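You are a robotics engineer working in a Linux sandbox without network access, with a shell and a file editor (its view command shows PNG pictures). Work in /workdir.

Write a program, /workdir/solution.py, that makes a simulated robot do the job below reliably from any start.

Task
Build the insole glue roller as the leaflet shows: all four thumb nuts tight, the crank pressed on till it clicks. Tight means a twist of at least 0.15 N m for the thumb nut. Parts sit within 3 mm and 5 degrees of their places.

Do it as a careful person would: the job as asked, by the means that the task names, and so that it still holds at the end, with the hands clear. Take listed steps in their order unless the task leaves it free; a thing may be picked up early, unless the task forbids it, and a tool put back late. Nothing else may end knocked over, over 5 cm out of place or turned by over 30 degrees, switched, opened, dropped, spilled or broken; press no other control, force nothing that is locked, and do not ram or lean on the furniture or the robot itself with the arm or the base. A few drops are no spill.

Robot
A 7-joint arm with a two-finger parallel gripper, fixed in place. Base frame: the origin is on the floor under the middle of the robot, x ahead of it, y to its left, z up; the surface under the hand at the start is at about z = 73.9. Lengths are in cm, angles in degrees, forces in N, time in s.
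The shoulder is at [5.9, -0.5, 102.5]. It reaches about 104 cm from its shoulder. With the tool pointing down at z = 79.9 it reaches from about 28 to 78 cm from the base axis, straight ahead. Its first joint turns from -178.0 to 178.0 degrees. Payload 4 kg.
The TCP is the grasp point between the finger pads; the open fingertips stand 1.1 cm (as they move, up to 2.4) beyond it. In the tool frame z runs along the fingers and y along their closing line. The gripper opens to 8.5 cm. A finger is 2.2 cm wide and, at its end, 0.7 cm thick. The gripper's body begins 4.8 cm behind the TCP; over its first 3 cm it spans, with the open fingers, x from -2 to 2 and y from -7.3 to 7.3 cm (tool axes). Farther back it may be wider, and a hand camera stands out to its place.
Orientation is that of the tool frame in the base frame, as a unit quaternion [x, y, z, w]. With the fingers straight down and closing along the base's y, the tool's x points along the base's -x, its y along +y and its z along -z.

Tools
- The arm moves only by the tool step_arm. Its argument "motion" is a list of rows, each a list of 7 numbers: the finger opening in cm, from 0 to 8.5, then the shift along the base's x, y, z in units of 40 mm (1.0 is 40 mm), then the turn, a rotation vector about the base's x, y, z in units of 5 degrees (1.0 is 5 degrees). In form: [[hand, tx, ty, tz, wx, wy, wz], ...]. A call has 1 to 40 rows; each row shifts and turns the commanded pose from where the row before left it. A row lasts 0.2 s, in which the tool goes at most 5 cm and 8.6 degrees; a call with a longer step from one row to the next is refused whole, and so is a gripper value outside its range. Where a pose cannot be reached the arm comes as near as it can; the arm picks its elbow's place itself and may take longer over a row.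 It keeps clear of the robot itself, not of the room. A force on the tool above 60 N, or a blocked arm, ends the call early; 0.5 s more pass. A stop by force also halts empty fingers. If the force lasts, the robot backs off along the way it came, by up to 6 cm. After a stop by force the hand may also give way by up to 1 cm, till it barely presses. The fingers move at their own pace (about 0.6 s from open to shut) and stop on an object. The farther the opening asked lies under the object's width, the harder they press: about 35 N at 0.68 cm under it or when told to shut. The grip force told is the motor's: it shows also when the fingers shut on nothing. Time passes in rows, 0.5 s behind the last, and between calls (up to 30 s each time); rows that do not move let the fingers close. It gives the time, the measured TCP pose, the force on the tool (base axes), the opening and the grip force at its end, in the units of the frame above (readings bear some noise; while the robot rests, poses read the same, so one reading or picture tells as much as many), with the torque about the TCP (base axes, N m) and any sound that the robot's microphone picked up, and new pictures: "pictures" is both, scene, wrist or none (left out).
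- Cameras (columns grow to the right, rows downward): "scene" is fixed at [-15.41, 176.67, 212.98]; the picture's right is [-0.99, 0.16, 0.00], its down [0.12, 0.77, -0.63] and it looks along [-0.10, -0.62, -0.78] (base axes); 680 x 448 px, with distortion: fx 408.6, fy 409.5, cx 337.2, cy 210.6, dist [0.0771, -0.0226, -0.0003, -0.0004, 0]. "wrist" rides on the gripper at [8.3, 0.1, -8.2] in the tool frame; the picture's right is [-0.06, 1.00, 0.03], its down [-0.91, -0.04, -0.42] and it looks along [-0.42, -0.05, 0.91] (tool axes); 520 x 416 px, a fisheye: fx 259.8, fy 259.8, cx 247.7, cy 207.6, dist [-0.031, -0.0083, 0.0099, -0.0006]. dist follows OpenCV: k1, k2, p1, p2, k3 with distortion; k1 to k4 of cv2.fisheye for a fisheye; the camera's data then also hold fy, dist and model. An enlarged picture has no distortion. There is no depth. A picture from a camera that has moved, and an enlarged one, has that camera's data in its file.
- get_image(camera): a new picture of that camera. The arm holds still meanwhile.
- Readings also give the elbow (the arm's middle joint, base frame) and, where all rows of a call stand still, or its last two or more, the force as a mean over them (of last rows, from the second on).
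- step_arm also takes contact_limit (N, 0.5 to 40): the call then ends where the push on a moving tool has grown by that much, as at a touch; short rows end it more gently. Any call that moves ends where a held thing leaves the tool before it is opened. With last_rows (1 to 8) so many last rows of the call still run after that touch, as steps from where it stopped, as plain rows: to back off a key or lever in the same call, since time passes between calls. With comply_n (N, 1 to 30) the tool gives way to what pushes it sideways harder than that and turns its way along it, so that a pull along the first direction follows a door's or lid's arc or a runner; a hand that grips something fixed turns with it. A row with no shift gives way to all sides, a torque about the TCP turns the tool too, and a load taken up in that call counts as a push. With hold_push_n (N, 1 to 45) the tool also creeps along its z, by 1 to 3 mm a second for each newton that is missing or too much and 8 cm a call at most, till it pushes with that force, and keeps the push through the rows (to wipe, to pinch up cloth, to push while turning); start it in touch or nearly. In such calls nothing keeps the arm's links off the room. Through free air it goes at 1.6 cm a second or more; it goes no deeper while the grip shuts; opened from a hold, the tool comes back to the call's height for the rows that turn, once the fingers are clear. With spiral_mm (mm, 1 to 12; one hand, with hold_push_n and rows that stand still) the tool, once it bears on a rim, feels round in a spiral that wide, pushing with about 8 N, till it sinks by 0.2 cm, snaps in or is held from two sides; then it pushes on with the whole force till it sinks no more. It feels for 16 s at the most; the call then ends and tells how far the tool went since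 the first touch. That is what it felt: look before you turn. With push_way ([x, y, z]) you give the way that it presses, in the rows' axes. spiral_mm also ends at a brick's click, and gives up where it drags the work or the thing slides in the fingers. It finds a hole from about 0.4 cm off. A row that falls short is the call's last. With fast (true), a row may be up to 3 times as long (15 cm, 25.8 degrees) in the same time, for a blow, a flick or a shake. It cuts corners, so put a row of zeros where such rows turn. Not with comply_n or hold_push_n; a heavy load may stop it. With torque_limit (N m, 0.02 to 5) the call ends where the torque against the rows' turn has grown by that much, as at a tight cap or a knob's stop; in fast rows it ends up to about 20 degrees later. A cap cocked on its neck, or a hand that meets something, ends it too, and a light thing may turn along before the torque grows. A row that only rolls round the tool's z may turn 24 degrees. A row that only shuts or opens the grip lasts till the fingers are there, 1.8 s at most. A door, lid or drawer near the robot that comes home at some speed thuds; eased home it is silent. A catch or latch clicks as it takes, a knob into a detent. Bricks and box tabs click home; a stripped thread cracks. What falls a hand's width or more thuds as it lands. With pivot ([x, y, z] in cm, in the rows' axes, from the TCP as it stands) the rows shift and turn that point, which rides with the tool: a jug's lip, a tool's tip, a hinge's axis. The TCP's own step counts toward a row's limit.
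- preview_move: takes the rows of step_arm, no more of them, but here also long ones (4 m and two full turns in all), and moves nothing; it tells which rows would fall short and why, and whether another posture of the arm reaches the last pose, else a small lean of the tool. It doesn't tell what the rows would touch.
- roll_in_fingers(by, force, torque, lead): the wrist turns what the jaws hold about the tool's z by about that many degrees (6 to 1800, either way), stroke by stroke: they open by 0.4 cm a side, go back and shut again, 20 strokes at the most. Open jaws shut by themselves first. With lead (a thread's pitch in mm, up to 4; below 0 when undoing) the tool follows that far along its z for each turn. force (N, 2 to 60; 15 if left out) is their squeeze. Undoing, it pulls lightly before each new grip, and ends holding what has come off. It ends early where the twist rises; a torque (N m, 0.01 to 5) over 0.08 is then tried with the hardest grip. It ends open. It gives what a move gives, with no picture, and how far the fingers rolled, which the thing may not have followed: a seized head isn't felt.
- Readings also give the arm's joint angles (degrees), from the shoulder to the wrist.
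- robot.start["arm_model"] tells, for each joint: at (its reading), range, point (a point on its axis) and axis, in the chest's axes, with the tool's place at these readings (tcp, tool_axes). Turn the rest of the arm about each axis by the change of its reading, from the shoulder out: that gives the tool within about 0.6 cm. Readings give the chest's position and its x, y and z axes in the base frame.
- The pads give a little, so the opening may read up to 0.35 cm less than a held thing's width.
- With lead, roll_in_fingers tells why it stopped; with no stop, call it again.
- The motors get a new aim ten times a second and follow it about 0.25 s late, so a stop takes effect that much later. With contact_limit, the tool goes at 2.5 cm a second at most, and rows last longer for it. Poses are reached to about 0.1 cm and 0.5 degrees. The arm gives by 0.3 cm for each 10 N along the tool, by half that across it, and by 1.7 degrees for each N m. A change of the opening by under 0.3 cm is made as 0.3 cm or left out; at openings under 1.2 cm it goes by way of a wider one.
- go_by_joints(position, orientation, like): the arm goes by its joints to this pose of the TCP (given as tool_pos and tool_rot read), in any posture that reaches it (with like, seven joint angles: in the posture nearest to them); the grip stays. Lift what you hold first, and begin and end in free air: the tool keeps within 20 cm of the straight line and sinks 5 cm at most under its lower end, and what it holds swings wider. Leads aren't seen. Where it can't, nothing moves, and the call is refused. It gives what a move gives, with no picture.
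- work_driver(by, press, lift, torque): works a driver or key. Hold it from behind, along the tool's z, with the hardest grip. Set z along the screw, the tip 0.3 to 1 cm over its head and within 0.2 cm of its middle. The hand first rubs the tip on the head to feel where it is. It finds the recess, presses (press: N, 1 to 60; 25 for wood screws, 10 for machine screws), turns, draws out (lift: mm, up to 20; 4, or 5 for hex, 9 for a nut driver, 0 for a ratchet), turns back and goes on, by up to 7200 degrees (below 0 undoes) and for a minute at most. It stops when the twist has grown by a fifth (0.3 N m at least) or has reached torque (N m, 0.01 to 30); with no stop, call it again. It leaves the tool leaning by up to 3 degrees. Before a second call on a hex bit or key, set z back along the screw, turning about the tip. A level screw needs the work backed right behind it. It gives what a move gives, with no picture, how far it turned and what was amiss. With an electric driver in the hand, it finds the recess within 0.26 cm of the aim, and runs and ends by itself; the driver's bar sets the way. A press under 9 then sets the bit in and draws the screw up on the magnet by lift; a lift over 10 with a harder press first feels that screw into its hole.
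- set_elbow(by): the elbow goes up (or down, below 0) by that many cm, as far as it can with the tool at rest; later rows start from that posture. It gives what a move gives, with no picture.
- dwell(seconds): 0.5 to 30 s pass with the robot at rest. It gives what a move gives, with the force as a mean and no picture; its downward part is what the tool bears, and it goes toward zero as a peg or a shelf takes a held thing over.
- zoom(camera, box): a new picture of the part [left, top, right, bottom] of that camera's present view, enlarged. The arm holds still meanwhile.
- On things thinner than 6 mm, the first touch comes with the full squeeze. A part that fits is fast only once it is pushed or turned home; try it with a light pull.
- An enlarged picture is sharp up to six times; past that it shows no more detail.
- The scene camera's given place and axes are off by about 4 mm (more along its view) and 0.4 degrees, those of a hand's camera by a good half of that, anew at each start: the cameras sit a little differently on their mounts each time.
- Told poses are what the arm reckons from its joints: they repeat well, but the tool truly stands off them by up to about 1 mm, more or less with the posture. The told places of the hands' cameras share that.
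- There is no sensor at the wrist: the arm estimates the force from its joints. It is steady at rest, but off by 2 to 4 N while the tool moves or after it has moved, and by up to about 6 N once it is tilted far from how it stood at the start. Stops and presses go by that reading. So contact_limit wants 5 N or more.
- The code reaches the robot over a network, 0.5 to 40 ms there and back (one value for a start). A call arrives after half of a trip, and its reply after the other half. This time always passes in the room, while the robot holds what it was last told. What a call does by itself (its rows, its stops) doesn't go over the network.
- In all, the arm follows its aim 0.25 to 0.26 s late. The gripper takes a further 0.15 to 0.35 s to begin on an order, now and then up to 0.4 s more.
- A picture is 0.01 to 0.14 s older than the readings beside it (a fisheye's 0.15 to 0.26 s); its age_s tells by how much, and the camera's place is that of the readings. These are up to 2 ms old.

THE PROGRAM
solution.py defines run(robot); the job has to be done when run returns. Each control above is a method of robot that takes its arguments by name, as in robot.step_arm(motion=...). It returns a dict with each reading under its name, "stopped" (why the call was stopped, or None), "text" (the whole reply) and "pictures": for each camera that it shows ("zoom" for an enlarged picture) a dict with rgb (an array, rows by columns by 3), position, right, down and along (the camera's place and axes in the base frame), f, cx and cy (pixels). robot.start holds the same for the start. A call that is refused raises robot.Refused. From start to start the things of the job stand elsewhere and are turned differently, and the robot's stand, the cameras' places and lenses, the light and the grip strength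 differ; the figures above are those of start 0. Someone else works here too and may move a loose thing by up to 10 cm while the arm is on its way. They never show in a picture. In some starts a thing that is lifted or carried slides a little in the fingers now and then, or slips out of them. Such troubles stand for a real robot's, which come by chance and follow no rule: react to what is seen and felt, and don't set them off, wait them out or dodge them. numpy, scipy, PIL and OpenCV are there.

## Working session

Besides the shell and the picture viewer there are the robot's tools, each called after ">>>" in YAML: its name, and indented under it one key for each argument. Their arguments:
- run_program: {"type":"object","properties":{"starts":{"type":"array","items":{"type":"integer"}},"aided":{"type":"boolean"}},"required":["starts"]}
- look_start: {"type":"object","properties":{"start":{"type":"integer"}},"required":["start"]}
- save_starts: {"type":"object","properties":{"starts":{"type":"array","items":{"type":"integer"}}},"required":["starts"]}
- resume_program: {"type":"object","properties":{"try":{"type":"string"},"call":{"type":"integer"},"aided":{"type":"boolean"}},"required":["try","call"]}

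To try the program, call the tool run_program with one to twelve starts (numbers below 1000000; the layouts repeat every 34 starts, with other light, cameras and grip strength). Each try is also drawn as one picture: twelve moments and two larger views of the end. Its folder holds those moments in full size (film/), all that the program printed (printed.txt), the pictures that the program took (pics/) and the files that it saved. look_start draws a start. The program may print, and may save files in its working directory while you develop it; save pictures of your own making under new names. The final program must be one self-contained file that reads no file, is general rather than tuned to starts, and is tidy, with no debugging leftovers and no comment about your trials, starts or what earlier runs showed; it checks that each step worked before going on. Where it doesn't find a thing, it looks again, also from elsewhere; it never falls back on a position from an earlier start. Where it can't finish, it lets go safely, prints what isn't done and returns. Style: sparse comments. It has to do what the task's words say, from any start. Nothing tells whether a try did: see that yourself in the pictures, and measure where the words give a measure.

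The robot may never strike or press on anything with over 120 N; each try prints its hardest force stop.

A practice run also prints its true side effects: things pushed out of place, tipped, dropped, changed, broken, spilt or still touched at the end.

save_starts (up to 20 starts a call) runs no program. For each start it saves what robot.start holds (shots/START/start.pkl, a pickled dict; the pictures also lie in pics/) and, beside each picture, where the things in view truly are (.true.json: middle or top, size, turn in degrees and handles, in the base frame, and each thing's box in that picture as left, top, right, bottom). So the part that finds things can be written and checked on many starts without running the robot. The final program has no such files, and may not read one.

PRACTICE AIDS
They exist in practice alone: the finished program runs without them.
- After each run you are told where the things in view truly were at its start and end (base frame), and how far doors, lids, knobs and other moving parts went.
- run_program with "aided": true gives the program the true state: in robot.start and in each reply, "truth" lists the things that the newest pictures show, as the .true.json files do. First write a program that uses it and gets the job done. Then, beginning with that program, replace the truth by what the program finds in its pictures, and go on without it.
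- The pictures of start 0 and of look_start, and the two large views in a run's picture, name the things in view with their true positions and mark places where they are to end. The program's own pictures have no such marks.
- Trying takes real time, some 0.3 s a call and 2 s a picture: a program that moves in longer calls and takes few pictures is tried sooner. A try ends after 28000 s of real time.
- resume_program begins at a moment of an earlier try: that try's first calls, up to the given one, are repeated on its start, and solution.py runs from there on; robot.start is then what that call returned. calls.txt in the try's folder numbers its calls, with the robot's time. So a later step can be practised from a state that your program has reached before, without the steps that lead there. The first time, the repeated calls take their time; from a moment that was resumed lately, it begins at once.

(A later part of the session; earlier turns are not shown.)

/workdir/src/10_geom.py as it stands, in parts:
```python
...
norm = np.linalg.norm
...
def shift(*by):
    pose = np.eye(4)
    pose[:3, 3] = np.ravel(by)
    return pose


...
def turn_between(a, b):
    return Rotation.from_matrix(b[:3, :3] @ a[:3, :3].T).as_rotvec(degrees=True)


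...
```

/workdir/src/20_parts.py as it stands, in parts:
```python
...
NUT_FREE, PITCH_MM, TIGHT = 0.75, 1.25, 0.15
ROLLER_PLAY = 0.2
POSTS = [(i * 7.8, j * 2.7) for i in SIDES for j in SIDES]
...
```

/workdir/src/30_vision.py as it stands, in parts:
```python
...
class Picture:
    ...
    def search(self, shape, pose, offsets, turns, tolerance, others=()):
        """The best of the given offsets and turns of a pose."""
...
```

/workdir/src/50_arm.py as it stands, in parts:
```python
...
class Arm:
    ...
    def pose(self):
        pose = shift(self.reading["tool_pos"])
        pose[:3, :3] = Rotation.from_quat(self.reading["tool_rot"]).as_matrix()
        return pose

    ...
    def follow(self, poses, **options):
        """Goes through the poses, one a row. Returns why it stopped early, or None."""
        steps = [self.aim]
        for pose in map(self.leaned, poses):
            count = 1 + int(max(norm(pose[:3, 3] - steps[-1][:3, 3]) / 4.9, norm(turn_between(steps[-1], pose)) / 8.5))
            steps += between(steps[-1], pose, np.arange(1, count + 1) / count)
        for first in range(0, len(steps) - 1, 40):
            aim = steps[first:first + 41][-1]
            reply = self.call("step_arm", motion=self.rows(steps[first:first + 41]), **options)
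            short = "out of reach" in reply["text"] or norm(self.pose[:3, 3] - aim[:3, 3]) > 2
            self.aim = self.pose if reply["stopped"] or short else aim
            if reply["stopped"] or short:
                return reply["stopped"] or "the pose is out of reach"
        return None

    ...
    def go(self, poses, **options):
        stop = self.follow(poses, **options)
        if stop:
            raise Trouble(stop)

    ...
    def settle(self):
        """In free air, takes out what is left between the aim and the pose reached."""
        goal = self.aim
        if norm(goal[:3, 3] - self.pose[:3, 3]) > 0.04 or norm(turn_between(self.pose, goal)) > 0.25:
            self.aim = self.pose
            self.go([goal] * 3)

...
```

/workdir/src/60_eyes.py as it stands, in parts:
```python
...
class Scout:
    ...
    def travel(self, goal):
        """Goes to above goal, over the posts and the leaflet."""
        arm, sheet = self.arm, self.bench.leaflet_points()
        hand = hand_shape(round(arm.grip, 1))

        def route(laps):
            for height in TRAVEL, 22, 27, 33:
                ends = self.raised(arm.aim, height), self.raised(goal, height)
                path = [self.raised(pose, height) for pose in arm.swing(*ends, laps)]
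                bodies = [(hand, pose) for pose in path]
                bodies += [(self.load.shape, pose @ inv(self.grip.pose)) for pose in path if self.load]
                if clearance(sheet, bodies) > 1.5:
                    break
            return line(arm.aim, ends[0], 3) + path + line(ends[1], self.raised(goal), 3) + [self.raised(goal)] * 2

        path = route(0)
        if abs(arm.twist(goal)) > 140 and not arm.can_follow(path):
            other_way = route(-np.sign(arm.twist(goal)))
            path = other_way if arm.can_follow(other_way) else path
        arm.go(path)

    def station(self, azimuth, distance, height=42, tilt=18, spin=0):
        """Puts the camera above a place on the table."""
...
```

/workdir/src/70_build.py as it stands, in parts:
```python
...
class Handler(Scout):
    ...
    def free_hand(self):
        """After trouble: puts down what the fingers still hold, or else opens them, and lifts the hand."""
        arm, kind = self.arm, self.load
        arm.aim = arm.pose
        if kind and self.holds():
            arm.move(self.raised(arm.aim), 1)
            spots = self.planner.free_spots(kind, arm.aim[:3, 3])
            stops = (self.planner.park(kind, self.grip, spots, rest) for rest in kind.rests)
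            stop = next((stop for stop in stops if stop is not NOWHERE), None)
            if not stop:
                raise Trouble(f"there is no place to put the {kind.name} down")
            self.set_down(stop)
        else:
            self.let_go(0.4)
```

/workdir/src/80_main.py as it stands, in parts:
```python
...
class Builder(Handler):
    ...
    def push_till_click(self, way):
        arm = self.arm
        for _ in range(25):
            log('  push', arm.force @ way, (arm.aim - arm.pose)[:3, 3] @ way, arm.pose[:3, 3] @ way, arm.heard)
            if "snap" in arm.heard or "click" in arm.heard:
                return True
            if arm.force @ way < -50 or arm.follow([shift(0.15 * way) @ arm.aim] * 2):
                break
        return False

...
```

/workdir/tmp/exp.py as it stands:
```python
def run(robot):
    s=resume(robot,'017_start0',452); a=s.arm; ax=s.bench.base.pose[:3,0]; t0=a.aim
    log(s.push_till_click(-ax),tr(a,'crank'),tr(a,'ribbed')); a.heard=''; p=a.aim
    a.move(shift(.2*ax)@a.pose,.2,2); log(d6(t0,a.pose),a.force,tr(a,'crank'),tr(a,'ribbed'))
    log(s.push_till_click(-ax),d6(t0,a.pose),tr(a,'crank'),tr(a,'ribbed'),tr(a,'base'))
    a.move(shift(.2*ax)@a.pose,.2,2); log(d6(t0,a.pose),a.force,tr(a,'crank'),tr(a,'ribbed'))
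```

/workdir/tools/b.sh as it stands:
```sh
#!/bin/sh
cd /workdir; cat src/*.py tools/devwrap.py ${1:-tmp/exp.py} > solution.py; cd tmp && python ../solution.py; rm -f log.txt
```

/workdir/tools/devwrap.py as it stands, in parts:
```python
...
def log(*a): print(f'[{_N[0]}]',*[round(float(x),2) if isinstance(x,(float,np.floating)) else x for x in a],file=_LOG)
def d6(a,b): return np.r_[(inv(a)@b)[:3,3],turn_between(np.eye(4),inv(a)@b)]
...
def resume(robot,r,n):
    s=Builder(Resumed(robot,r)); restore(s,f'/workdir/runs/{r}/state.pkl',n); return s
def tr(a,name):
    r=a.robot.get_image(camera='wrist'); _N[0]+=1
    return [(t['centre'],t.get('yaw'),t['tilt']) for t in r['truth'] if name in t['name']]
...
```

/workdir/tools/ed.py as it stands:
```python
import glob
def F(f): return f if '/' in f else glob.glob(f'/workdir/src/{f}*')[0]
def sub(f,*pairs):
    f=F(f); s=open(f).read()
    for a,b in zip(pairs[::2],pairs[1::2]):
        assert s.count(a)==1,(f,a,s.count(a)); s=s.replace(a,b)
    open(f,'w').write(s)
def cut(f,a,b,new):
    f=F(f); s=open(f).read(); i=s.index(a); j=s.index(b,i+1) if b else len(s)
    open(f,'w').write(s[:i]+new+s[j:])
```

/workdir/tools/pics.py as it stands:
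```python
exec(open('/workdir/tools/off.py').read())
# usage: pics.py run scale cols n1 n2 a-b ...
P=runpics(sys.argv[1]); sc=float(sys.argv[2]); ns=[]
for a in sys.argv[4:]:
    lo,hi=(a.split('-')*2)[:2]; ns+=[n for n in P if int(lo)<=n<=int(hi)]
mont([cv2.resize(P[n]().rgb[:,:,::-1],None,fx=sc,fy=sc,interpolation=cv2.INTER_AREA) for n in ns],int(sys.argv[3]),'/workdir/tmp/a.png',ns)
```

>>> resume_program:
  try: "017_start0"
  call: 452
  aided: true

```text
start 0: the program ran to its end; ended at 1622 s after 29 calls; force stops 0; side effects: gr crank is still touched; picture: runs/018_start0/film.png
truly, at the start (base frame, cm): glue roller base middle [56.6, -3.3, 81.7], turned -176.0 degrees; glue trough middle [40.8, 12.4, 75.0], turned -51.0 degrees; bottom bearing middle [34.2, 0.0, 75.5], turned 177.0 degrees; bottom bearing middle [46.5, -46.6, 75.5], turned 95.0 degrees; ribbed roller middle [56.7, 27.4, 76.9], turned 176.0 degrees; feed plate middle [42.0, -2.6, 76.9], turned -90.0 degrees; middle bearing middle [77.7, -25.2, 76.1], turned -19.0 degrees; middle bearing middle [45.4, -19.9, 76.1], turned 43.0 degrees; rubber roller middle [64.5, 28.0, 76.9], turned -4.0 degrees; bearing cover middle [57.0, -39.4, 74.7], turned -131.0 degrees; bearing cover middle [52.3, -19.0, 74.7], turned -16.0 degrees; buffer sleeve middle [65.1, -27.8, 74.9], turned 56.0 degrees; buffer sleeve middle [72.8, -14.9, 74.9], turned 66.0 degrees; buffer sleeve middle [40.8, -26.3, 74.9], turned -174.0 degrees; buffer sleeve middle [71.5, -40.9, 74.9], turned 152.0 degrees; top bridge middle [42.5, 31.1, 74.4], turned -139.0 degrees
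truly, at the end (base frame, cm): glue roller base middle [56.6, -3.3, 81.7], turned -176.0 degrees; bottom bearing middle [48.8, -5.3, 77.1], turned 4.0 degrees; ribbed roller middle [55.8, -4.8, 78.6], turned 93.0 degrees; feed plate middle [56.3, 0.4, 78.5], turned -176.0 degrees; middle bearing middle [64.5, -4.3, 80.9], turned 4.0 degrees; middle bearing middle [48.8, -5.3, 80.9], turned 4.0 degrees; rubber roller middle [56.5, -4.8, 83.1], turned -86.0 degrees; bearing cover middle [48.8, -5.3, 83.9], turned -176.0 degrees; bearing cover middle [64.5, -4.3, 83.9], turned 4.0 degrees; top bridge middle [56.7, -4.8, 87.2], turned -176.0 degrees; thumb nut middle [49.0, -8.0, 88.5], turned 104.0 degrees; thumb nut middle [64.6, -7.0, 88.5], turned -58.0 degrees; thumb nut middle [48.7, -2.6, 88.5], turned 12.0 degrees; hand crank middle [45.2, -5.5, 78.6], turned -83.0 degrees; leaflet middle [89.1, 4.2, 88.0], turned -93.0 degrees
```

```bash
cd /workdir; cat runs/018_start0/log.txt | cut -c1-300; tail -4 runs/018_start0/trace.txt | cut -c1-300
```

```text
[452]   push -1.5 0.02 43.63 
[453]   push -2.7 -0.0 43.8 
[454]   push -3.21 0.06 43.89 snap
[456] True [([45.1, -5.6, 78.7], -90.0, 90)] [([55.7, -4.9, 78.7], 95.0, 90)]
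[459] [ 0.08  0.08 -0.01  0.25 -0.05  0.03] [-1.   1.3 -3. ] [([44.9, -5.6, 78.7], -90.0, 90)] [([55.5, -4.9, 78.7], 95.0, 90)]
[459]   push -0.91 -0.03 43.71 
[460]   push -2.6 0.05 43.79 
[461]   push -4.3 0.09 43.89 
[462]   push -5.87 0.23 43.91 
[463]   push -6.69 0.37 43.92 
[464]   push -9.32 0.51 43.93 
[465]   push -10.9 0.66 43.93 
[466]   push -14.0 0.8 43.94 
[467]   push -15.88 0.94 43.94 
[468]   push -18.61 1.08 43.95 
[469]   push -20.1 1.22 43.96 
[470]   push -23.26 1.36 43.97 
[471]   push -24.86 1.45 44.03 
[472]   push -27.05 1.59 44.04 
[473]   push -28.44 1.73 44.05 
[474]   push -31.13 1.86 44.07 
[478] False [ 0.41 -0.07  0.16  0.47 -2.26  0.55] [([45.2, -5.5, 78.6], -83.0, 90)] [([55.8, -4.8, 78.6], 93.0, 90)] [([56.6, -3.3, 81.7], -176.0, 0)]
[481] [ 0.41 -0.07  0.16  0.46 -2.02  0.54] [-29.5  -3.2   7.3] [([45.2, -5.5, 78.6], -83.0, 90)] [([55.8, -4.8, 78.6], 93.0, 90)]
473 step_arm 2 {} 1618.2 [44.52, -5.5, 79.95] [-28.3, -3.1, 6.5] [0.11, 0.46, 0.08] 2.29 34.8 [-21.0, 29.6, -10.9, 133.5, -10.8, 0.0, 26.5] 
474 step_arm 2 {} 1619.1 [44.54, -5.5, 79.95] [-31.0, -3.0, 7.6] [0.11, 0.48, 0.07] 2.29 34.9 [-20.8, 29.6, -10.7, 133.2, -10.9, 0.5, 26.4] 
475 step_arm 2 {} 1620.1 [44.55, -5.49, 79.95] [-32.2, -3.0, 8.4] [0.1, 0.5, 0.07] 2.29 34.7 [-20.7, 29.6, -10.6, 133.1, -10.9, 0.8, 26.4] 
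479 step_arm 6 {} 1621.9 [44.55, -5.49, 79.95] [-29.5, -3.2, 7.3] [0.12, 0.53, 0.07] 2.29 34.8 [-20.8, 29.6, -10.7, 133.3, -10.8, 0.5, 26.4] mean force: [-29.56, -3.26, 7.14]
```

```bash
cd /workdir
PYTHONPATH=tools python - <<'E'
from ed import *
sub('50','''short = "out of reach" in reply["text"] or norm(self.pose[:3, 3] - aim[:3, 3]) > 2''','''short = "out of reach" in reply["text"] or norm(self.pose[:3, 3] - aim[:3, 3]) > 2 + norm(self.force) / 12''',
'''> 0.04 or norm(turn_between(self.pose, goal)) > 0.25:''','''> 0.07 or norm(turn_between(self.pose, goal)) > 0.3:
            log('  settle', d6(goal, self.pose))''')
sub('60','''        arm.go(path)
''','''        arm.go(path)
        arm.settle()
''')
sub('20','ROLLER_PLAY = 0.2','ROLLER_PLAY = 0.12')
sub('80','for _ in range(25):','for step in [0.15] * 6 + [0.3] * 13:','shift(0.15 * way)','shift(step * way)')
sub('70','''        arm.aim = arm.pose
        if kind and''','''        if kind and''')
E
: > tmp/exp.py; sh tools/b.sh
```

```text
(no output)
```

>>> run_program:
  starts: [21,30,32,9,1,27,10,23]
  aided: true

```text
start 21: the program ran to its end; ended at 2260 s after 1096 calls; force stops 0; side effects: none; picture: runs/019_start21/film.png
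truly, at the start (base frame, cm): glue roller base middle [49.8, 52.8, 82.5], turned -38.0 degrees; glue trough middle [32.5, 40.4, 75.8], turned -120.0 degrees; bottom bearing middle [57.7, 19.2, 76.3], turned 145.0 degrees; bottom bearing middle [53.0, 34.1, 76.3], turned 141.0 degrees; ribbed roller middle [28.9, 64.0, 77.7], turned -138.0 degrees; feed plate middle [46.2, 24.0, 77.7], turned -68.0 degrees; middle bearing middle [64.5, 33.0, 76.9], turned -45.0 degrees; middle bearing middle [75.1, 25.5, 76.9], turned 25.0 degrees; rubber roller middle [34.1, 70.0, 77.7], turned 42.0 degrees; bearing cover middle [49.0, 14.7, 75.5], turned -74.0 degrees; bearing cover middle [45.7, 37.1, 75.5], turned 32.0 degrees; buffer sleeve middle [77.1, 35.0, 75.7], turned 3.0 degrees; buffer sleeve middle [67.2, 30.1, 75.7], turned 17.0 degrees; buffer sleeve middle [61.0, 36.4, 75.7], turned 128.0 degrees; top bridge middle [17.2, 56.8, 75.2], turned -19.0 degrees; thumb nut middle [40.9, 35.7, 75.4], turned -50.0 degrees
truly, at the end (base frame, cm): glue roller base middle [49.8, 52.8, 82.5], turned -38.0 degrees; glue trough middle [50.8, 53.9, 77.4], turned -38.0 degrees; bottom bearing middle [57.9, 5.0, 76.3], turned 90.0 degrees; bottom bearing middle [56.8, 49.2, 77.9], turned -38.0 degrees; ribbed roller middle [28.9, 64.0, 77.7], turned -138.0 degrees; feed plate middle [46.2, 24.0, 77.7], turned -68.0 degrees; middle bearing middle [64.5, 33.0, 76.9], turned -45.0 degrees; middle bearing middle [75.1, 25.5, 76.9], turned 25.0 degrees; rubber roller middle [34.1, 70.0, 77.7], turned 42.0 degrees; bearing cover middle [49.0, 14.7, 75.5], turned -74.0 degrees; bearing cover middle [45.7, 37.1, 75.5], turned 32.0 degrees; buffer sleeve middle [77.1, 35.0, 75.7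], turned 3.0 degrees; buffer sleeve middle [67.2, 30.1, 75.7], turned 17.0 degrees; buffer sleeve middle [83.0, 16.6, 75.7], turned -158.0 degrees; buffer sleeve middle [61.0, 36.4, 75.7], turned 128.0 degrees; top bridge middle [17.2, 56.8, 75.2], turned -19.0 degrees
Stopped, because the bottom bearing cannot be got hold of. Not built in: 1 x bottom bearing, 1 x ribbed roller, 1 x feed plate, 2 x middle bearing, 1 x rubber roller, 2 x bearing cover, 4 x buffer sleeve, 1 x top bridge, 4 x thumb nut, 1 x crank.

start 30: the program ran to its end; ended at 925 s after 518 calls; force stops 0; side effects: none; picture: runs/019_start30/film.png
truly, at the start (base frame, cm): glue roller base middle [44.9, -46.9, 81.9], turned -68.0 degrees; glue trough middle [36.7, -23.2, 75.1], turned -151.0 degrees; bottom bearing middle [-3.7, -61.8, 75.6], turned 104.0 degrees; bottom bearing middle [33.5, -55.8, 75.6], turned 15.0 degrees; ribbed roller middle [59.3, -23.6, 77.0], turned 132.0 degrees; feed plate middle [27.2, -32.9, 77.1], turned -5.0 degrees; middle bearing middle [28.1, -58.3, 76.3], turned -33.0 degrees; middle bearing middle [6.0, -56.1, 76.3], turned 48.0 degrees; rubber roller middle [65.3, -28.8, 77.0], turned -48.0 degrees; bearing cover middle [13.4, -74.9, 74.8], turned 159.0 degrees; bearing cover middle [8.5, -46.2, 74.8], turned -59.0 degrees; buffer sleeve middle [17.6, -48.2, 75.0], turned -65.0 degrees; buffer sleeve middle [19.7, -70.7, 75.0], turned -67.0 degrees; buffer sleeve middle [6.3, -40.5, 75.0], turned -159.0 degrees; buffer sleeve middle [17.0, -42.5, 75.0], turned -112.0 degrees; top bridge middle [50.6, -13.5, 74.5], turned 165.0 degrees
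truly, at the end (base frame, cm): glue roller base middle [44.9, -46.9, 81.9], turned -68.0 degrees; glue trough middle [46.2, -46.4, 76.7], turned 112.0 degrees; bottom bearing middle [43.2, -39.1, 77.2], turned -68.0 degrees; bottom bearing middle [49.2, -53.6, 77.2], turned -68.0 degrees; ribbed roller middle [46.6, -47.3, 78.8], turned -158.0 degrees; feed plate middle [41.5, -48.3, 78.7], turned -68.0 degrees; middle bearing middle [43.3, -39.2, 81.1], turned 112.0 degrees; middle bearing middle [49.2, -53.6, 81.1], turned 112.0 degrees; rubber roller middle [46.2, -46.4, 83.2], turned -158.0 degrees; bearing cover middle [43.3, -39.2, 84.1], turned 113.0 degrees; bearing cover middle [49.1, -53.6, 84.1], turned -68.0 degrees; buffer sleeve middle [46.7, -54.6, 87.9], turned -35.0 degrees; buffer sleeve middle [46.7, -54.6, 85.9], turned -18.0 degrees; buffer sleeve middle [40.8, -40.2, 85.9], turned -121.0 degrees; buffer sleeve middle [45.8, -38.2, 85.9], turned -89.0 degrees; top bridge middle [50.6, -13.5, 74.5], turned 165.0 degrees
Stopped, because the buffer sleeve has stuck above its seat. Not built in: 2 x buffer sleeve, 1 x top bridge, 4 x thumb nut, 1 x crank.

start 32: the program ran to its end; ended at 1621 s after 486 calls; force stops 0; side effects: none; picture: runs/019_start32/film.png
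truly, at the start (base frame, cm): glue roller base middle [41.3, 47.3, 82.3], turned 41.0 degrees; glue trough middle [26.0, 38.7, 75.6], turned -53.0 degrees; bottom bearing middle [86.8, 27.8, 76.1], turned -32.0 degrees; bottom bearing middle [50.7, 39.3, 76.1], turned 27.0 degrees; ribbed roller middle [27.2, 61.9, 77.5], turned -145.0 degrees; feed plate middle [36.3, 24.4, 77.5], turned -60.0 degrees; middle bearing middle [50.2, 0.8, 76.7], turned 66.0 degrees; middle bearing middle [47.6, 15.0, 76.7], turned 112.0 degrees; rubber roller middle [33.0, 67.2, 77.5], turned 35.0 degrees; bearing cover middle [74.5, 10.8, 75.3], turned 146.0 degrees; bearing cover middle [59.4, 23.3, 75.3], turned 89.0 degrees; buffer sleeve middle [41.7, 15.9, 75.5], turned 110.0 degrees; buffer sleeve middle [40.1, 33.5, 75.5], turned -169.0 degrees; buffer sleeve middle [49.3, 29.9, 75.5], turned -47.0 degrees; buffer sleeve middle [44.2, 28.1, 75.5], turned -23.0 degrees; top bridge middle [15.2, 60.5, 75.0], turned -64.0 degrees
truly, at the end (base frame, cm): glue roller base middle [41.3, 47.3, 82.3], turned 41.0 degrees; glue trough middle [40.4, 48.4, 77.2], turned -139.0 degrees; bottom bearing middle [46.3, 53.5, 77.7], turned 41.0 degrees; bottom bearing middle [34.4, 43.3, 77.7], turned 41.0 degrees; ribbed roller middle [41.1, 49.0, 79.2], turned -49.0 degrees; feed plate middle [43.7, 44.5, 79.1], turned 41.0 degrees; middle bearing middle [46.3, 53.5, 81.5], turned -139.0 degrees; middle bearing middle [34.4, 43.3, 81.5], turned -139.0 degrees; rubber roller middle [40.4, 48.4, 83.7], turned -49.0 degrees; bearing cover middle [46.3, 53.5, 84.5], turned -139.0 degrees; bearing cover middle [34.5, 43.3, 84.5], turned 41.0 degrees; buffer sleeve middle [36.2, 41.2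, 86.3], turned 125.0 degrees; buffer sleeve middle [32.7, 45.3, 86.3], turned -54.0 degrees; buffer sleeve middle [48.1, 51.5, 86.3], turned 13.0 degrees; top bridge middle [40.4, 48.4, 87.8], turned -139.0 degrees; thumb nut middle [36.2, 41.2, 89.1], turned -35.0 degrees
Stopped, because the thumb nut cannot be got at. Not built in: 1 x thumb nut, 1 x crank.

start 9: the program ran to its end; ended at 1677 s after 521 calls; force stops 0; side effects: none; picture: runs/019_start9/film.png
truly, at the start (base frame, cm): glue roller base middle [43.9, 38.9, 82.0], turned -65.0 degrees; glue trough middle [46.3, 66.2, 75.3], turned 120.0 degrees; bottom bearing middle [41.5, 12.5, 75.8], turned 46.0 degrees; bottom bearing middle [62.1, 31.0, 75.8], turned -21.0 degrees; ribbed roller middle [31.0, 59.2, 77.2], turned -147.0 degrees; feed plate middle [33.9, 30.5, 77.2], turned 127.0 degrees; middle bearing middle [82.6, 8.1, 76.4], turned -158.0 degrees; middle bearing middle [77.4, 5.6, 76.4], turned -171.0 degrees; rubber roller middle [37.0, 64.4, 77.2], turned 33.0 degrees; bearing cover middle [34.0, 18.9, 75.0], turned 50.0 degrees; bearing cover middle [50.8, 1.2, 75.0], turned -5.0 degrees; buffer sleeve middle [53.1, 45.3, 75.2], turned 92.0 degrees; buffer sleeve middle [57.2, 43.1, 75.2], turned -126.0 degrees; buffer sleeve middle [47.0, 17.6, 75.2], turned 138.0 degrees; buffer sleeve middle [40.1, 18.7, 75.2], turned -81.0 degrees; top bridge middle [15.8, 56.7, 74.7], turned -29.0 degrees
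truly, at the end (base frame, cm): glue roller base middle [43.9, 38.9, 82.0], turned -65.0 degrees; glue trough middle [45.3, 39.6, 76.9], turned 115.0 degrees; bottom bearing middle [42.0, 46.6, 77.4], turned 115.0 degrees; bottom bearing middle [48.5, 32.4, 77.4], turned -66.0 degrees; ribbed roller middle [45.7, 38.7, 78.9], turned -155.0 degrees; feed plate middle [40.6, 37.4, 78.8], turned -65.0 degrees; middle bearing middle [42.0, 46.6, 81.2], turned 115.0 degrees; middle bearing middle [48.6, 32.4, 81.2], turned -65.0 degrees; rubber roller middle [45.3, 39.6, 83.4], turned 25.0 degrees; bearing cover middle [48.5, 32.5, 84.2], turned -66.0 degrees; bearing cover middle [42.0, 46.7, 84.2], turned 115.0 degrees; buffer sleeve middle [46.1, 31.3, 86.0], turned 91.0 degrees; buffer sleeve middle [44.4, 47.7, 86.0], turned -118.0 degrees; buffer sleeve middle [39.6, 45.5, 86.0], turned -178.0 degrees; buffer sleeve middle [51.0, 33.6, 86.0], turned -75.0 degrees; top bridge middle [45.3, 39.5, 87.5], turned -65.0 degrees
The glue roller is built: all four thumb nuts are tight and the crank has clicked on.

start 1: the program ran to its end; ended at 514 s after 306 calls; force stops 0; side effects: gr shelf on the floor; picture: runs/019_start1/film.png
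truly, at the start (base frame, cm): glue roller base middle [56.8, 35.5, 80.9], turned -142.0 degrees; glue trough middle [37.7, 31.8, 74.2], turned -60.0 degrees; bottom bearing middle [29.0, 32.9, 74.7], turned 34.0 degrees; bottom bearing middle [55.0, 4.7, 74.7], turned -40.0 degrees; ribbed roller middle [42.3, 51.5, 76.1], turned -148.0 degrees; feed plate middle [46.2, 15.3, 76.1], turned -30.0 degrees; middle bearing middle [67.4, -13.6, 75.3], turned -162.0 degrees; middle bearing middle [67.8, 14.6, 75.3], turned -108.0 degrees; rubber roller middle [48.4, 56.6, 76.1], turned 32.0 degrees; bearing cover middle [83.3, -0.4, 73.9], turned -102.0 degrees; bearing cover middle [60.5, 24.6, 73.9], turned -45.0 degrees; buffer sleeve middle [73.3, 33.0, 74.1], turned 161.0 degrees; buffer sleeve middle [76.1, 29.7, 74.1], turned -117.0 degrees; buffer sleeve middle [54.9, 17.9, 74.1], turned -165.0 degrees; top bridge middle [25.6, 56.2, 73.6], turned -85.0 degrees; thumb nut middle [59.2, 3.9, 73.8], turned -25.0 degrees
truly, at the end (base frame, cm): glue roller base middle [56.8, 35.5, 80.9], turned -142.0 degrees; glue trough middle [57.7, 34.4, 75.8], turned -142.0 degrees; bottom bearing middle [51.6, 29.6, 76.3], turned -142.0 degrees; bottom bearing middle [63.9, 39.2, 76.3], turned -142.0 degrees; ribbed roller middle [57.0, 33.7, 77.8], turned 128.0 degrees; feed plate middle [38.9, 7.4, 1.7], turned 119.0 degrees; middle bearing middle [67.4, -13.6, 75.3], turned -162.0 degrees; middle bearing middle [67.8, 14.6, 75.3], turned -108.0 degrees; rubber roller middle [48.4, 56.6, 76.1], turned 32.0 degrees; bearing cover middle [83.3, -0.4, 73.9], turned -102.0 degrees; bearing cover middle [60.5, 24.6, 73.9], turned -45.0 degrees; buffer sleeve middle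 [73.3, 33.0, 74.1], turned 161.0 degrees; buffer sleeve middle [74.2, -1.6, 74.1], turned -139.0 degrees; buffer sleeve middle [76.1, 29.7, 74.1], turned -117.0 degrees; buffer sleeve middle [54.9, 17.9, 74.1], turned -165.0 degrees; top bridge middle [25.6, 56.2, 73.6], turned -85.0 degrees
Stopped, because the pose is out of reach. Not built in: 1 x feed plate, 2 x middle bearing, 1 x rubber roller, 2 x bearing cover, 4 x buffer sleeve, 1 x top bridge, 4 x thumb nut, 1 x crank.

start 27: the program ran to its end; ended at 1713 s after 542 calls; force stops 0; side effects: none; picture: runs/019_start27/film.png
truly, at the start (base frame, cm): glue roller base middle [49.3, -7.2, 81.2], turned 171.0 degrees; glue trough middle [35.0, 1.5, 74.5], turned -107.0 degrees; bottom bearing middle [29.0, -24.3, 75.0], turned 93.0 degrees; bottom bearing middle [49.8, -46.3, 75.0], turned 33.0 degrees; ribbed roller middle [53.7, 14.0, 76.4], turned 168.0 degrees; feed plate middle [28.7, -14.4, 76.4], turned -111.0 degrees; middle bearing middle [38.9, -30.4, 75.6], turned -44.0 degrees; middle bearing middle [23.4, -49.2, 75.6], turned -96.0 degrees; rubber roller middle [61.6, 13.4, 76.4], turned -12.0 degrees; bearing cover middle [27.1, -35.0, 74.2], turned -61.0 degrees; bearing cover middle [52.8, -27.3, 74.2], turned -164.0 degrees; buffer sleeve middle [39.4, -41.2, 74.4], turned -1.0 degrees; buffer sleeve middle [33.5, -29.5, 74.4], turned 135.0 degrees; top bridge middle [40.6, 19.6, 73.9], turned 103.0 degrees; thumb nut middle [63.9, -4.6, 74.1], turned 89.0 degrees; thumb nut middle [49.4, -34.4, 74.1], turned 140.0 degrees
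truly, at the end (base frame, cm): glue roller base middle [49.3, -7.2, 81.2], turned 171.0 degrees; glue trough middle [49.1, -8.7, 76.1], turned 171.0 degrees; bottom bearing middle [41.4, -7.5, 76.6], turned -9.0 degrees; ribbed roller middle [48.0, -8.6, 78.1], turned 81.0 degrees; feed plate middle [49.9, -3.6, 78.0], turned 172.0 degrees; middle bearing middle [56.8, -9.9, 80.4], turned -9.0 degrees; middle bearing middle [41.3, -7.5, 80.4], turned 171.0 degrees; rubber roller middle [49.1, -8.7, 82.6], turned -99.0 degrees; bearing cover middle [56.7, -9.9, 83.4], turned -9.0 degrees; bearing cover middle [41.4, -7.5, 83.4], turned 171.0 degrees; buffer sleeve middle [57.1, -7.2, 85.2], turned -160.0 degrees; buffer sleeve middle [40.9, -10.2, 85.2], turned -180.0 degrees; buffer sleeve middle [41.7, -4.8, 85.2], turned 66.0 degrees; top bridge middle [49.0, -8.7, 86.7], turned -9.0 degrees; thumb nut middle [41.8, -4.8, 88.0], turned 88.0 degrees; thumb nut middle [57.2, -7.2, 88.0], turned 178.0 degrees
The glue roller is built: all four thumb nuts are tight and the crank has clicked on.

start 10: the program ran to its end; ended at 1622 s after 489 calls; force stops 0; side effects: none; picture: runs/019_start10/film.png
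truly, at the start (base frame, cm): glue roller base middle [49.1, 48.9, 81.2], turned -36.0 degrees; glue trough middle [26.9, 41.3, 74.5], turned -20.0 degrees; bottom bearing middle [78.3, 8.0, 75.0], turned 30.0 degrees; bottom bearing middle [64.7, 28.2, 75.0], turned 121.0 degrees; ribbed roller middle [26.9, 60.3, 76.4], turned -142.0 degrees; feed plate middle [39.0, 20.4, 76.4], turned -58.0 degrees; middle bearing middle [39.3, 39.6, 75.6], turned 62.0 degrees; middle bearing middle [52.6, 0.9, 75.6], turned -130.0 degrees; rubber roller middle [32.4, 66.0, 76.4], turned 38.0 degrees; bearing cover middle [54.0, 10.9, 74.2], turned 131.0 degrees; bearing cover middle [61.3, -1.9, 74.2], turned -123.0 degrees; buffer sleeve middle [41.7, 29.6, 74.4], turned -60.0 degrees; buffer sleeve middle [50.9, 27.9, 74.4], turned 89.0 degrees; buffer sleeve middle [77.1, 24.5, 74.4], turned 174.0 degrees; top bridge middle [8.7, 61.6, 73.9], turned -154.0 degrees; thumb nut middle [38.3, 34.8, 74.1], turned 4.0 degrees
truly, at the end (base frame, cm): glue roller base middle [49.1, 48.9, 81.2], turned -36.0 degrees; bottom bearing middle [43.6, 54.7, 76.6], turned 144.0 degrees; bottom bearing middle [56.3, 45.5, 76.6], turned 144.0 degrees; feed plate middle [47.0, 46.0, 78.0], turned -36.0 degrees; middle bearing middle [43.7, 54.7, 80.4], turned 144.0 degrees; middle bearing middle [56.4, 45.5, 80.4], turned -36.0 degrees; rubber roller middle [50.0, 50.1, 82.6], turned 54.0 degrees; bearing cover middle [56.4, 45.5, 83.4], turned 144.0 degrees; bearing cover middle [43.7, 54.7, 83.4], turned -36.0 degrees; buffer sleeve middle [45.2, 56.9, 85.2], turned -59.0 degrees; buffer sleeve middle [57.9, 47.7, 85.2], turned -58.0 degrees; buffer sleeve middle [54.7, 43.3,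 85.2], turned -161.0 degrees; top bridge middle [49.9, 50.1, 86.7], turned -36.0 degrees; thumb nut middle [42.1, 52.5, 88.0], turned 14.0 degrees; thumb nut middle [45.3, 56.9, 88.0], turned 22.0 degrees; thumb nut middle [57.9, 47.7, 88.0], turned -58.0 degrees
The glue roller is built: all four thumb nuts are tight and the crank has clicked on.

start 23: the program ran to its end; ended at 1916 s after 648 calls; force stops 0; side effects: none; picture: runs/019_start23/film.png
truly, at the start (base frame, cm): glue roller base middle [37.7, 54.5, 80.9], turned -20.0 degrees; glue trough middle [16.3, 50.3, 74.1], turned -160.0 degrees; bottom bearing middle [24.6, 45.7, 74.6], turned -26.0 degrees; bottom bearing middle [74.2, 45.2, 74.6], turned 115.0 degrees; ribbed roller middle [18.1, 69.1, 76.0], turned -130.0 degrees; feed plate middle [30.6, 37.3, 76.1], turned -31.0 degrees; middle bearing middle [69.2, 37.4, 75.3], turned 26.0 degrees; middle bearing middle [64.0, 10.3, 75.3], turned -75.0 degrees; rubber roller middle [22.3, 75.8, 76.0], turned 50.0 degrees; bearing cover middle [56.2, 48.9, 73.8], turned -111.0 degrees; bearing cover middle [54.4, 34.5, 73.8], turned 140.0 degrees; buffer sleeve middle [72.8, 18.4, 74.0], turned -125.0 degrees; buffer sleeve middle [47.1, 38.7, 74.0], turned 30.0 degrees; buffer sleeve middle [64.1, 33.1, 74.0], turned -149.0 degrees; top bridge middle [0.4, 62.8, 73.5], turned -44.0 degrees; thumb nut middle [46.0, 23.2, 73.8], turned -75.0 degrees
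truly, at the end (base frame, cm): glue roller base middle [37.7, 54.5, 80.9], turned -20.0 degrees; bottom bearing middle [30.9, 58.6, 76.2], turned -21.0 degrees; bottom bearing middle [45.6, 53.1, 76.2], turned 159.0 degrees; feed plate middle [36.4, 51.1, 77.7], turned -20.0 degrees; middle bearing middle [45.6, 53.1, 80.1], turned -20.0 degrees; middle bearing middle [30.9, 58.6, 80.1], turned -20.0 degrees; rubber roller middle [38.3, 55.9, 82.2], turned 70.0 degrees; bearing cover middle [30.9, 58.6, 83.1], turned -20.0 degrees; bearing cover middle [45.6, 53.2, 83.1], turned 160.0 degrees; buffer sleeve middle [31.9, 61.2, 84.9], turned -84.0 degrees; buffer sleeve middle [44.6, 50.7, 84.9], turned 164.0 degrees; buffer sleeve middle [46.5, 55.7, 84.9], turned -124.0 degrees; top bridge middle [38.2, 55.9, 86.4], turned 160.0 degrees; thumb nut middle [30.0, 56.0, 87.7], turned -44.0 degrees; thumb nut middle [46.5, 55.7, 87.7], turned 160.0 degrees; thumb nut middle [44.6, 50.6, 87.7], turned -121.0 degrees
The glue roller is built: all four thumb nuts are tight and the crank has clicked on.
```

```bash
cd /workdir
for s in 30 32 9 1 27 10 23; do echo "== $s"; grep -h "TROUBLE\|SLID\|RELAY\|missing" runs/019_start$s/log.txt | cut -c1-110 | head -24; grep -c settle runs/019_start$s/log.txt; done; echo == 21; grep -h "TROUBLE\|SLID\|RELAY\|missing\|direct" runs/019_start21/log.txt | head -6
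```

```text
== 30
[46] missing []
[122]   SLID [-0.  -0.  -0.1] 1.18
[183]   SLID [ 0.05  0.   -0.09] -0.0
[204]   SLID [ 0.   -0.    0.06] 1.69
[263]   SLID [-0.   -0.   -0.01] -3.63
[283]   SLID [ 0.   -0.01  0.04] -3.57
[303]   SLID [ 0.   -0.01  0.  ] -3.46
[305] TROUBLE the buffer sleeve is not in the fingers
[406]   SLID [ 0.   -0.01 -0.01] -3.54
[413] TROUBLE the buffer sleeve has stuck above its seat
[439] TROUBLE the buffer sleeve has stuck above its seat
[464] TROUBLE the buffer sleeve has stuck above its seat
[480]   SLID [ 0.   -0.01  0.06] -3.71
[488] TROUBLE the buffer sleeve has stuck above its seat
[505]   SLID [ 0.   -0.    0.03] -3.67
[514] TROUBLE the buffer sleeve has stuck above its seat
57
== 32
[68] missing []
[110] bottom bearing RELAY cost 1.5 1.58 1.51 w 1.78 tilt 45.0 drop 0
[121]   SLID [ 0.14  0.01 -0.03] 3.13
[157]   SLID [-0.    0.   -0.06] 1.56
[279]   SLID [ 0.   -0.    0.03] -2.13
[298]   SLID [-0.   -0.   -0.03] -3.23
[467] TROUBLE the thumb nut cannot be got at
[470] TROUBLE the thumb nut cannot be got at
[473] TROUBLE the thumb nut cannot be got at
[476] TROUBLE the thumb nut cannot be got at
[479] TROUBLE the thumb nut cannot be got at
[482] TROUBLE the thumb nut cannot be got at
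39
== 9
[50] missing []
[50] glue trough RELAY cost 4.5 0.56 0.52 w 0.27 tilt 15.0 drop 0
[62]   SLID [-0.04 -0.05  0.15] -0.0
[132]   SLID [-0.    0.    0.11] 0.0
[327] TROUBLE the buffer sleeve is not in the fingers
[366]   SLID [0.   0.   0.02] -3.35
46
== 1
[43] missing []
[106]   SLID [-0.11 -0.    0.2 ] 2.45
[125]   SLID [0.   0.   0.09] 1.69
[143] TROUBLE stopped in row 16: the held thing left the tool; the commanded pose is now the measured one
[195] TROUBLE no feed plate is to be seen
[253] TROUBLE no feed plate is to be seen
[301] TROUBLE the feed plate cannot be got at
50
== 27
[43] missing []
[56]   SLID [-0.    0.    0.52] -0.0
[94] TROUBLE stopped in row 5: the held thing left the tool; the commanded pose is now the measured one
[102] bottom bearing RELAY cost 3.9 2.43 2.09 w 7.58 tilt 30.0 drop 0
[150]   SLID [0.   0.   0.06] 1.37
[171]   SLID [0.   0.   0.11] 0.0
[234]   SLID [0.   0.   0.04] 1.81
[274]   SLID [-0.    0.    0.04] -2.55
[293]   SLID [-0.  0. -0.] -3.7
[313]   SLID [-0.  0. -0.] -3.38
[333]   SLID [-0.    0.    0.07] -3.44
[359]   SLID [ 0.   0.  -0.2] -3.91
[484] TROUBLE stopped in row 10: the held thing left the tool; the commanded pose is now the measured one
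45
== 10
[60] missing []
[114]   SLID [-0.13  0.    0.27] 0.0
[217]   SLID [ 0.   -0.   -0.01] 1.89
[336]   SLID [ 0.14  0.   -0.1 ] 0.0
[354]   SLID [0.   0.   0.14] 0.0
41
== 23
[59] missing []
[100] bottom bearing RELAY cost 1.0 3.84 1.04 w 1.78 tilt 30.0 drop 0
[112]   SLID [ 0.1  -0.   -0.18] -0.0
[190]   SLID [-0.   0.   0.1] 0.0
[211]   SLID [-0.06  0.    0.1 ] -0.0
[232]   SLID [-0.   -0.   -0.03] 1.39
[272]   SLID [0.  0.  0.3] -0.0
[307] TROUBLE the buffer sleeve is not in the fingers
[482] TROUBLE stopped in row 5: the held thing left the tool; the commanded pose is now the measured one
[488] thumb nut RELAY cost 5.4 1.54 0.53 w 2.4 tilt 21.09 drop 0
[515]   SLID [ 0.2   0.   -0.25] -0.0
[530]   SLID [-0.46 -0.    0.81] 6.29
[546]   SLID [ 0.16  0.   -0.2 ] 0.0
[554]   SLID [-0.16 -0.    0.14] -0.0
[558] TROUBLE the thumb nut does not go onto its seat
[562]   SLID [ 0.07  0.   -0.09] 0.0
[577] TROUBLE stopped in row 7: the held thing left the tool; the commanded pose is now the measured one
[592] TROUBLE stopped in row 7: the held thing left the tool; the commanded pose is now the measured one
47
== 21
[55] missing []
[55] glue trough direct cost 0.0 0.0 0.62 w 5.8 tilt 0.0 drop 0
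[75] bottom bearing direct cost 2.2 1.72 1.65 w 7.58 tilt 30.0 drop 0
[96] bottom bearing RELAY cost 0.0 0.09 0.01 w 1.78 tilt 0.0 drop 0
[113] bottom bearing RELAY cost 0.0 0.02 0.02 w 1.78 tilt 0.0 drop 0
[129] bottom bearing RELAY cost 0.0 0.05 0.03 w 1.78 tilt 0.0 drop 0
```

```bash
cd /workdir && for s in 1 27 23; do echo "== $s"; grep -B1 -A1 "left the tool" runs/019_start$s/trace.txt | python -c "
import sys,re
for l in sys.stdin:
    l=re.sub(r'mean force: \[.*?\]','',l.strip()); p=re.findall(r'\[.*?\]',l)
    for x in p[1:]: l=l.replace(x,'')
    print(l[:150])"; done; sed -n '/^\[13[0-9]/,/^\[16[0-9]/p' runs/019_start1/log.txt | head -20; python tools/pics.py 019_start1 0.6 5 136-160
```

```text
== 1
141 step_arm 6 {} 282.3 [46.11, 15.32, 79.64]   5.29 21.1  
143 step_arm 27 {} 286.1 [51.41, 25.42, 97.09]   4.65 0.1  heard: thud | stopped in row 16: the held thing left the tool; the commanded pose is now th
144 step_arm 5 {} 288.1 [51.4, 25.44, 97.06]   6.16 0.1   | heard: thud, thud, thud
== 27
92 step_arm 6 {} 187.2 [28.81, -24.43, 78.09]   1.8 27.2  
94 step_arm 26 {} 188.8 [28.81, -24.45, 89.07]   1.05 0.1  stopped in row 5: the held thing left the tool; the commanded pose is now the measured one
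95 step_arm 5 {} 190.7 [28.84, -24.45, 89.06]   2.55 0.0  
--
307 step_arm 23 {'contact_limit': 8} 617.9 [34.13, -31.09, 76.29]   3.03 0.1 
308 step_arm 6 {} 619.9 [34.13, -31.09, 76.18]   1.68 4.1   | stopped in row 6: the held thing left the tool; the commanded pose is now the measured o
310 step_arm 22 {} 625.0 [56.3, -12.52, 93.66]   1.68 3.5  
--
482 step_arm 6 {} 1434.7 [60.65, -39.75, 76.2]   2.43 37.0  
484 step_arm 23 {} 1437.4 [59.57, -36.83, 93.7]   1.71 0.0  heard: thud | stopped in row 10: the held thing left the tool; the commanded pose is now t
485 step_arm 5 {} 1439.3 [59.59, -36.8, 93.68]   3.21 0.1  
== 23
336 step_arm 23 {'contact_limit': 8} 654.4 [64.19, 33.01, 75.99]   3.05 0.0 
337 step_arm 6 {} 656.3 [64.2, 33.01, 76.01]   1.8 2.3   | stopped in row 6: the held thing left the tool; the commanded pose is now the measured one
339 step_arm 21 {} 661.2 [46.59, 55.65, 93.31]   1.68 3.1  
--
480 step_arm 6 {} 1437.3 [54.39, 54.45, 75.79]   2.45 30.7  
482 step_arm 17 {} 1438.9 [54.39, 54.49, 85.15]   1.55 0.1  stopped in row 5: the held thing left the tool; the commanded pose is now the measured one
483 step_arm 5 {} 1440.8 [54.36, 54.5, 85.12]   3.25 0.0  
--
575 step_arm 6 {} 1621.8 [51.33, 41.1, 75.85]   2.33 23.1  
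577 step_arm 32 {} 1623.6 [51.35, 41.11, 90.77]   1.73 0.0  heard: thud | stopped in row 7: the held thing left the tool; the commanded pose is now th
578 step_arm 5 {} 1625.3 [51.36, 41.12, 90.76]   3.2 0.1  
--
590 step_arm 6 {} 1646.2 [58.59, 44.76, 75.94]   2.45 27.1  
592 step_arm 17 {} 1648.2 [58.47, 44.82, 90.9]   1.65 0.1  stopped in row 7: the held thing left the tool; the commanded pose is now the measured one
593 step_arm 5 {} 1649.9 [58.48, 44.82, 90.91]   3.25 0.0  
[133]   seen [-0.04  0.02 -0.05  0.16] [0.9  0.85]
[133] SNAP 266.7
[133] feed plate direct cost 0.0 0.32 1.38 w 5.28 tilt 0.0 drop 0.3
[134]   settle [-0.06  0.05 -0.2   0.08 -0.14  0.06]
[142]   inhand [-0.04 -0.02  0.03] [1.53 0.04 0.  ] [0.94 0.88] 5.29 21.1
[143] TROUBLE stopped in row 16: the held thing left the tool; the commanded pose is now the measured one
[149]   settle [ 0.01 -0.01  0.06 -0.13  0.31  0.18]
[154]   settle [ 0.01  0.02 -0.04  0.1  -0.04 -0.44]
[159]   settle [-0.02  0.05  0.03  0.24 -0.17  0.39]
[168]   settle [-0.02 -0.1  -0.   -0.28  0.16 -0.13]
```

View /workdir/tmp/a.png

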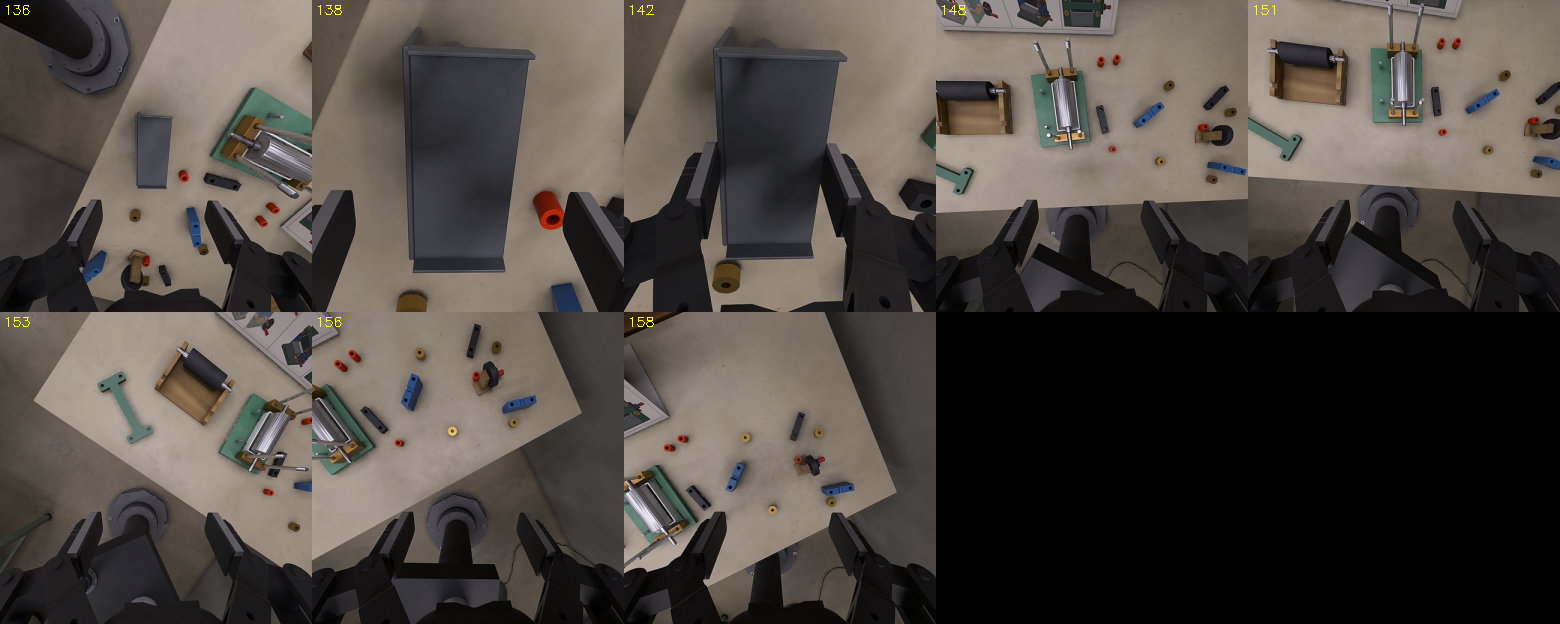

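```bash
cd /workdir && cat > tools/kindlog.py <<'E'
import sys,glob,re
# kindlog.py run kindword pattern
for d in sorted(glob.glob(f'/workdir/runs/{sys.argv[1]}*')):
    cur='';out=[]
    for l in open(d+'/log.txt'):
        if ' cost ' in l: cur=l
        m=re.search(sys.argv[3],l)
        if sys.argv[2] in cur and m: out.append(' '.join(g for g in m.groups() if g))
    print(d.split('start')[-1],'|'.join(out))
E
python tools/kindlog.py 019 sleeve 'inhand.*\] (\S+ \S+)$|(left \S+)'; echo; for k in trough "bottom b" ribbed feed "middle b" rubber cover bridge nut; do echo $k $(python tools/kindlog.py 019 "$k" 'left (\S+) want (\S+)' | sed 's/ /\//2g' ); done; grep -h "  in \|push" runs/019_*/log.txt | cut -c1-100; grep -h settle runs/019_start9/log.txt | head -12
```

```text
1 
10 1.68 2.0|1.68 1.9|left -0.21|1.68 2.3|1.68 2.7|left -0.03|1.68 3.2|1.68 3.1|left -0.09|1.68 1.3|1.68 1.4|left -0.18
21 
23 1.73 2.9|1.68 2.8|left -0.15|1.73 3.3|1.73 3.6|left -0.12|1.8 2.3|1.68 3.1|left 0.08|1.73 3.2|1.73 3.8|left 0.02
27 1.68 1.8|1.68 2.1|left -0.13|1.68 4.1|1.68 3.2|left -0.1|1.71 2.8|1.71 3.5|left -0.15|1.68 3.7|1.68 3.8|left 2.84|1.8 7.5|left 0.01
30 1.64 1.9|1.64 1.4|left -0.16|1.72 3.7|1.72 3.1|left -0.16|1.68 1.1|1.68 1.1|left -0.26|1.72 3.3|1.72 3.5|left 0.07|1.76 3.9|1.72 3.5|left 1.52|1.76 7.1|1.76 7.0|left 1.39|1.68 1.8|1.68 1.2|left 1.31|1.8 6.6|1.8 6.3|left 1.48
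32 1.73 2.1|1.67 3.3|left -0.05|1.67 2.8|1.67 3.0|left -0.22|1.67 3.2|1.67 3.4|left -0.1|1.64 2.3|1.64 2.3|left -0.05
9 1.68 2.0|1.68 2.6|left -0.2|1.71 4.2|1.71 3.6|left -0.19|1.68 3.0|1.68 2.3|left -0.06|1.71 2.4|1.71 3.2|left -0.01

trough 1 0.07/0 10 0.1/0 21 0.12/0 23 0.15/0 27 0.09/0 30 0.1/0 32 0.09/0 9 0.06/0
bottom b 1 0.36/0.3|0.13/0 10 0.41/0.3|-0.04/0 21 0.07/0 23 0.04/0|0.35/0.3 27 0.37/0.3|0.37/0.3 30 0.39/0.3|0.1/0 32 0.36/0.3|0.42/0.3 9 0.37/0.3|0.46/0.3
ribbed 1 0.07/0 10 0.09/0 21 23 -0.04/0 27 0.1/0 30 0.19/0 32 0.13/0 9 0.08/0
feed 1 10 0.44/0.3 21 23 0.41/0.3 27 0.36/0.3 30 0.43/0.3 32 0.4/0.3 9 0.5/0.3
middle b 1 10 0.02/0|0.1/0 21 23 -0.01/0|-0.03/0 27 0.06/0|0.09/0 30 -0.0/0|0.22/0 32 0.03/0|0.12/0 9 0.05/0|0.2/0
rubber 1 10 0.17/0 21 23 0.14/0 27 0.07/0 30 0.07/0 32 0.0/0 9 0.08/0
cover 1 10 0.75/0.6|0.85/0.9 21 23 0.6/0.6|0.54/0.6 27 0.59/0.6|0.53/0.6 30 0.67/0.6|0.36/0.3 32 0.57/0.6|0.62/0.6 9 0.65/0.6|0.62/0.6
bridge 1 10 -0.14/0 21 23 0.11/0 27 0.07/0 30 32 0.07/0 9 0.06/0
nut 1 10 0.85/0.75|0.88/0.75|0.86/0.75|0.88/0.75 21 23 0.9/0.75|0.87/0.75|0.84/0.75|1.89/0.75|1.88/0.75|1.65/0.75|1.65/0.75|1.66/0.75|1.7/0.75|0.81/0.75 27 0.91/0.75|0.8/0.75|0.87/0.75|0.82/0.75 30 32 0.85/0.75|0.86/0.75|0.83/0.75 9 0.82/0.75|0.85/0.75|0.79/0.75|0.9/0.75
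[480]   in [ 0.04 -0.04 -0.04  0.34  0.24  0.22] [ 1.5 -3.2 -1.7]
[480]   push -3.1 0.04 -23.15 
[481]   push -3.15 0.05 -23.01 
[482]   push -3.36 0.11 -22.92 
[483]   push -5.04 0.11 -22.77 snap
[639]   in [ 0.04  0.02 -0.11 -0.52  0.07 -0.21] [ 2.6 -1.9 -3.4]
[639]   push -3.1 0.06 -28.83 
[640]   push -2.76 0.03 -28.65 
[641]   push -3.86 0.13 -28.6 
[642]   push -5.79 0.16 -28.48 snap
[534]   in [-0.04 -0.07 -0.16 -0.16  0.41 -0.03] [ 0.7 -2.7 -1.9]
[534]   push 1.1 -0.01 37.49 
[535]   push 1.1 0.09 37.54 
[536]   push -0.36 0.05 37.73 snap
[512]   in [-0.07 -0.04 -0.12 -0.06 -0.06  0.01] [ 0.1  0.3 -3.7]
[512]   push 0.23 -0.05 4.91 
[513]   push -0.91 -0.0 5.01 
[514]   push -2.99 0.11 5.05 
[515]   push -3.35 0.18 5.13 snap
[1]   settle [-0.    0.04  0.02  0.33 -0.2   0.08]
[7]   settle [-0.01 -0.04 -0.04 -0.18  0.33  0.01]
[11]   settle [ 0.01 -0.03  0.06 -0.23 -0.12  0.07]
[14]   settle [ 0.    0.08  0.05  0.24  0.08 -0.23]
[17]   settle [-0.07 -0.03 -0.07  0.   -0.34  0.07]
[20]   settle [-0.01 -0.02  0.01  0.24  0.24 -0.07]
[23]   settle [ 0.03  0.02  0.03 -0.47 -0.1   0.11]
[30]   settle [ 0.07  0.01  0.01 -0.07 -0.3  -0.09]
[36]   settle [-0.06 -0.04  0.01  0.05  0.38 -0.23]
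[39]   settle [-0.01 -0.03 -0.    0.03 -0.64  0.03]
[51]   settle [-0.05  0.05 -0.05  0.09  0.15  0.04]
[60]   settle [ 0.04 -0.08 -0.02 -0.13  0.02 -0.09]
```

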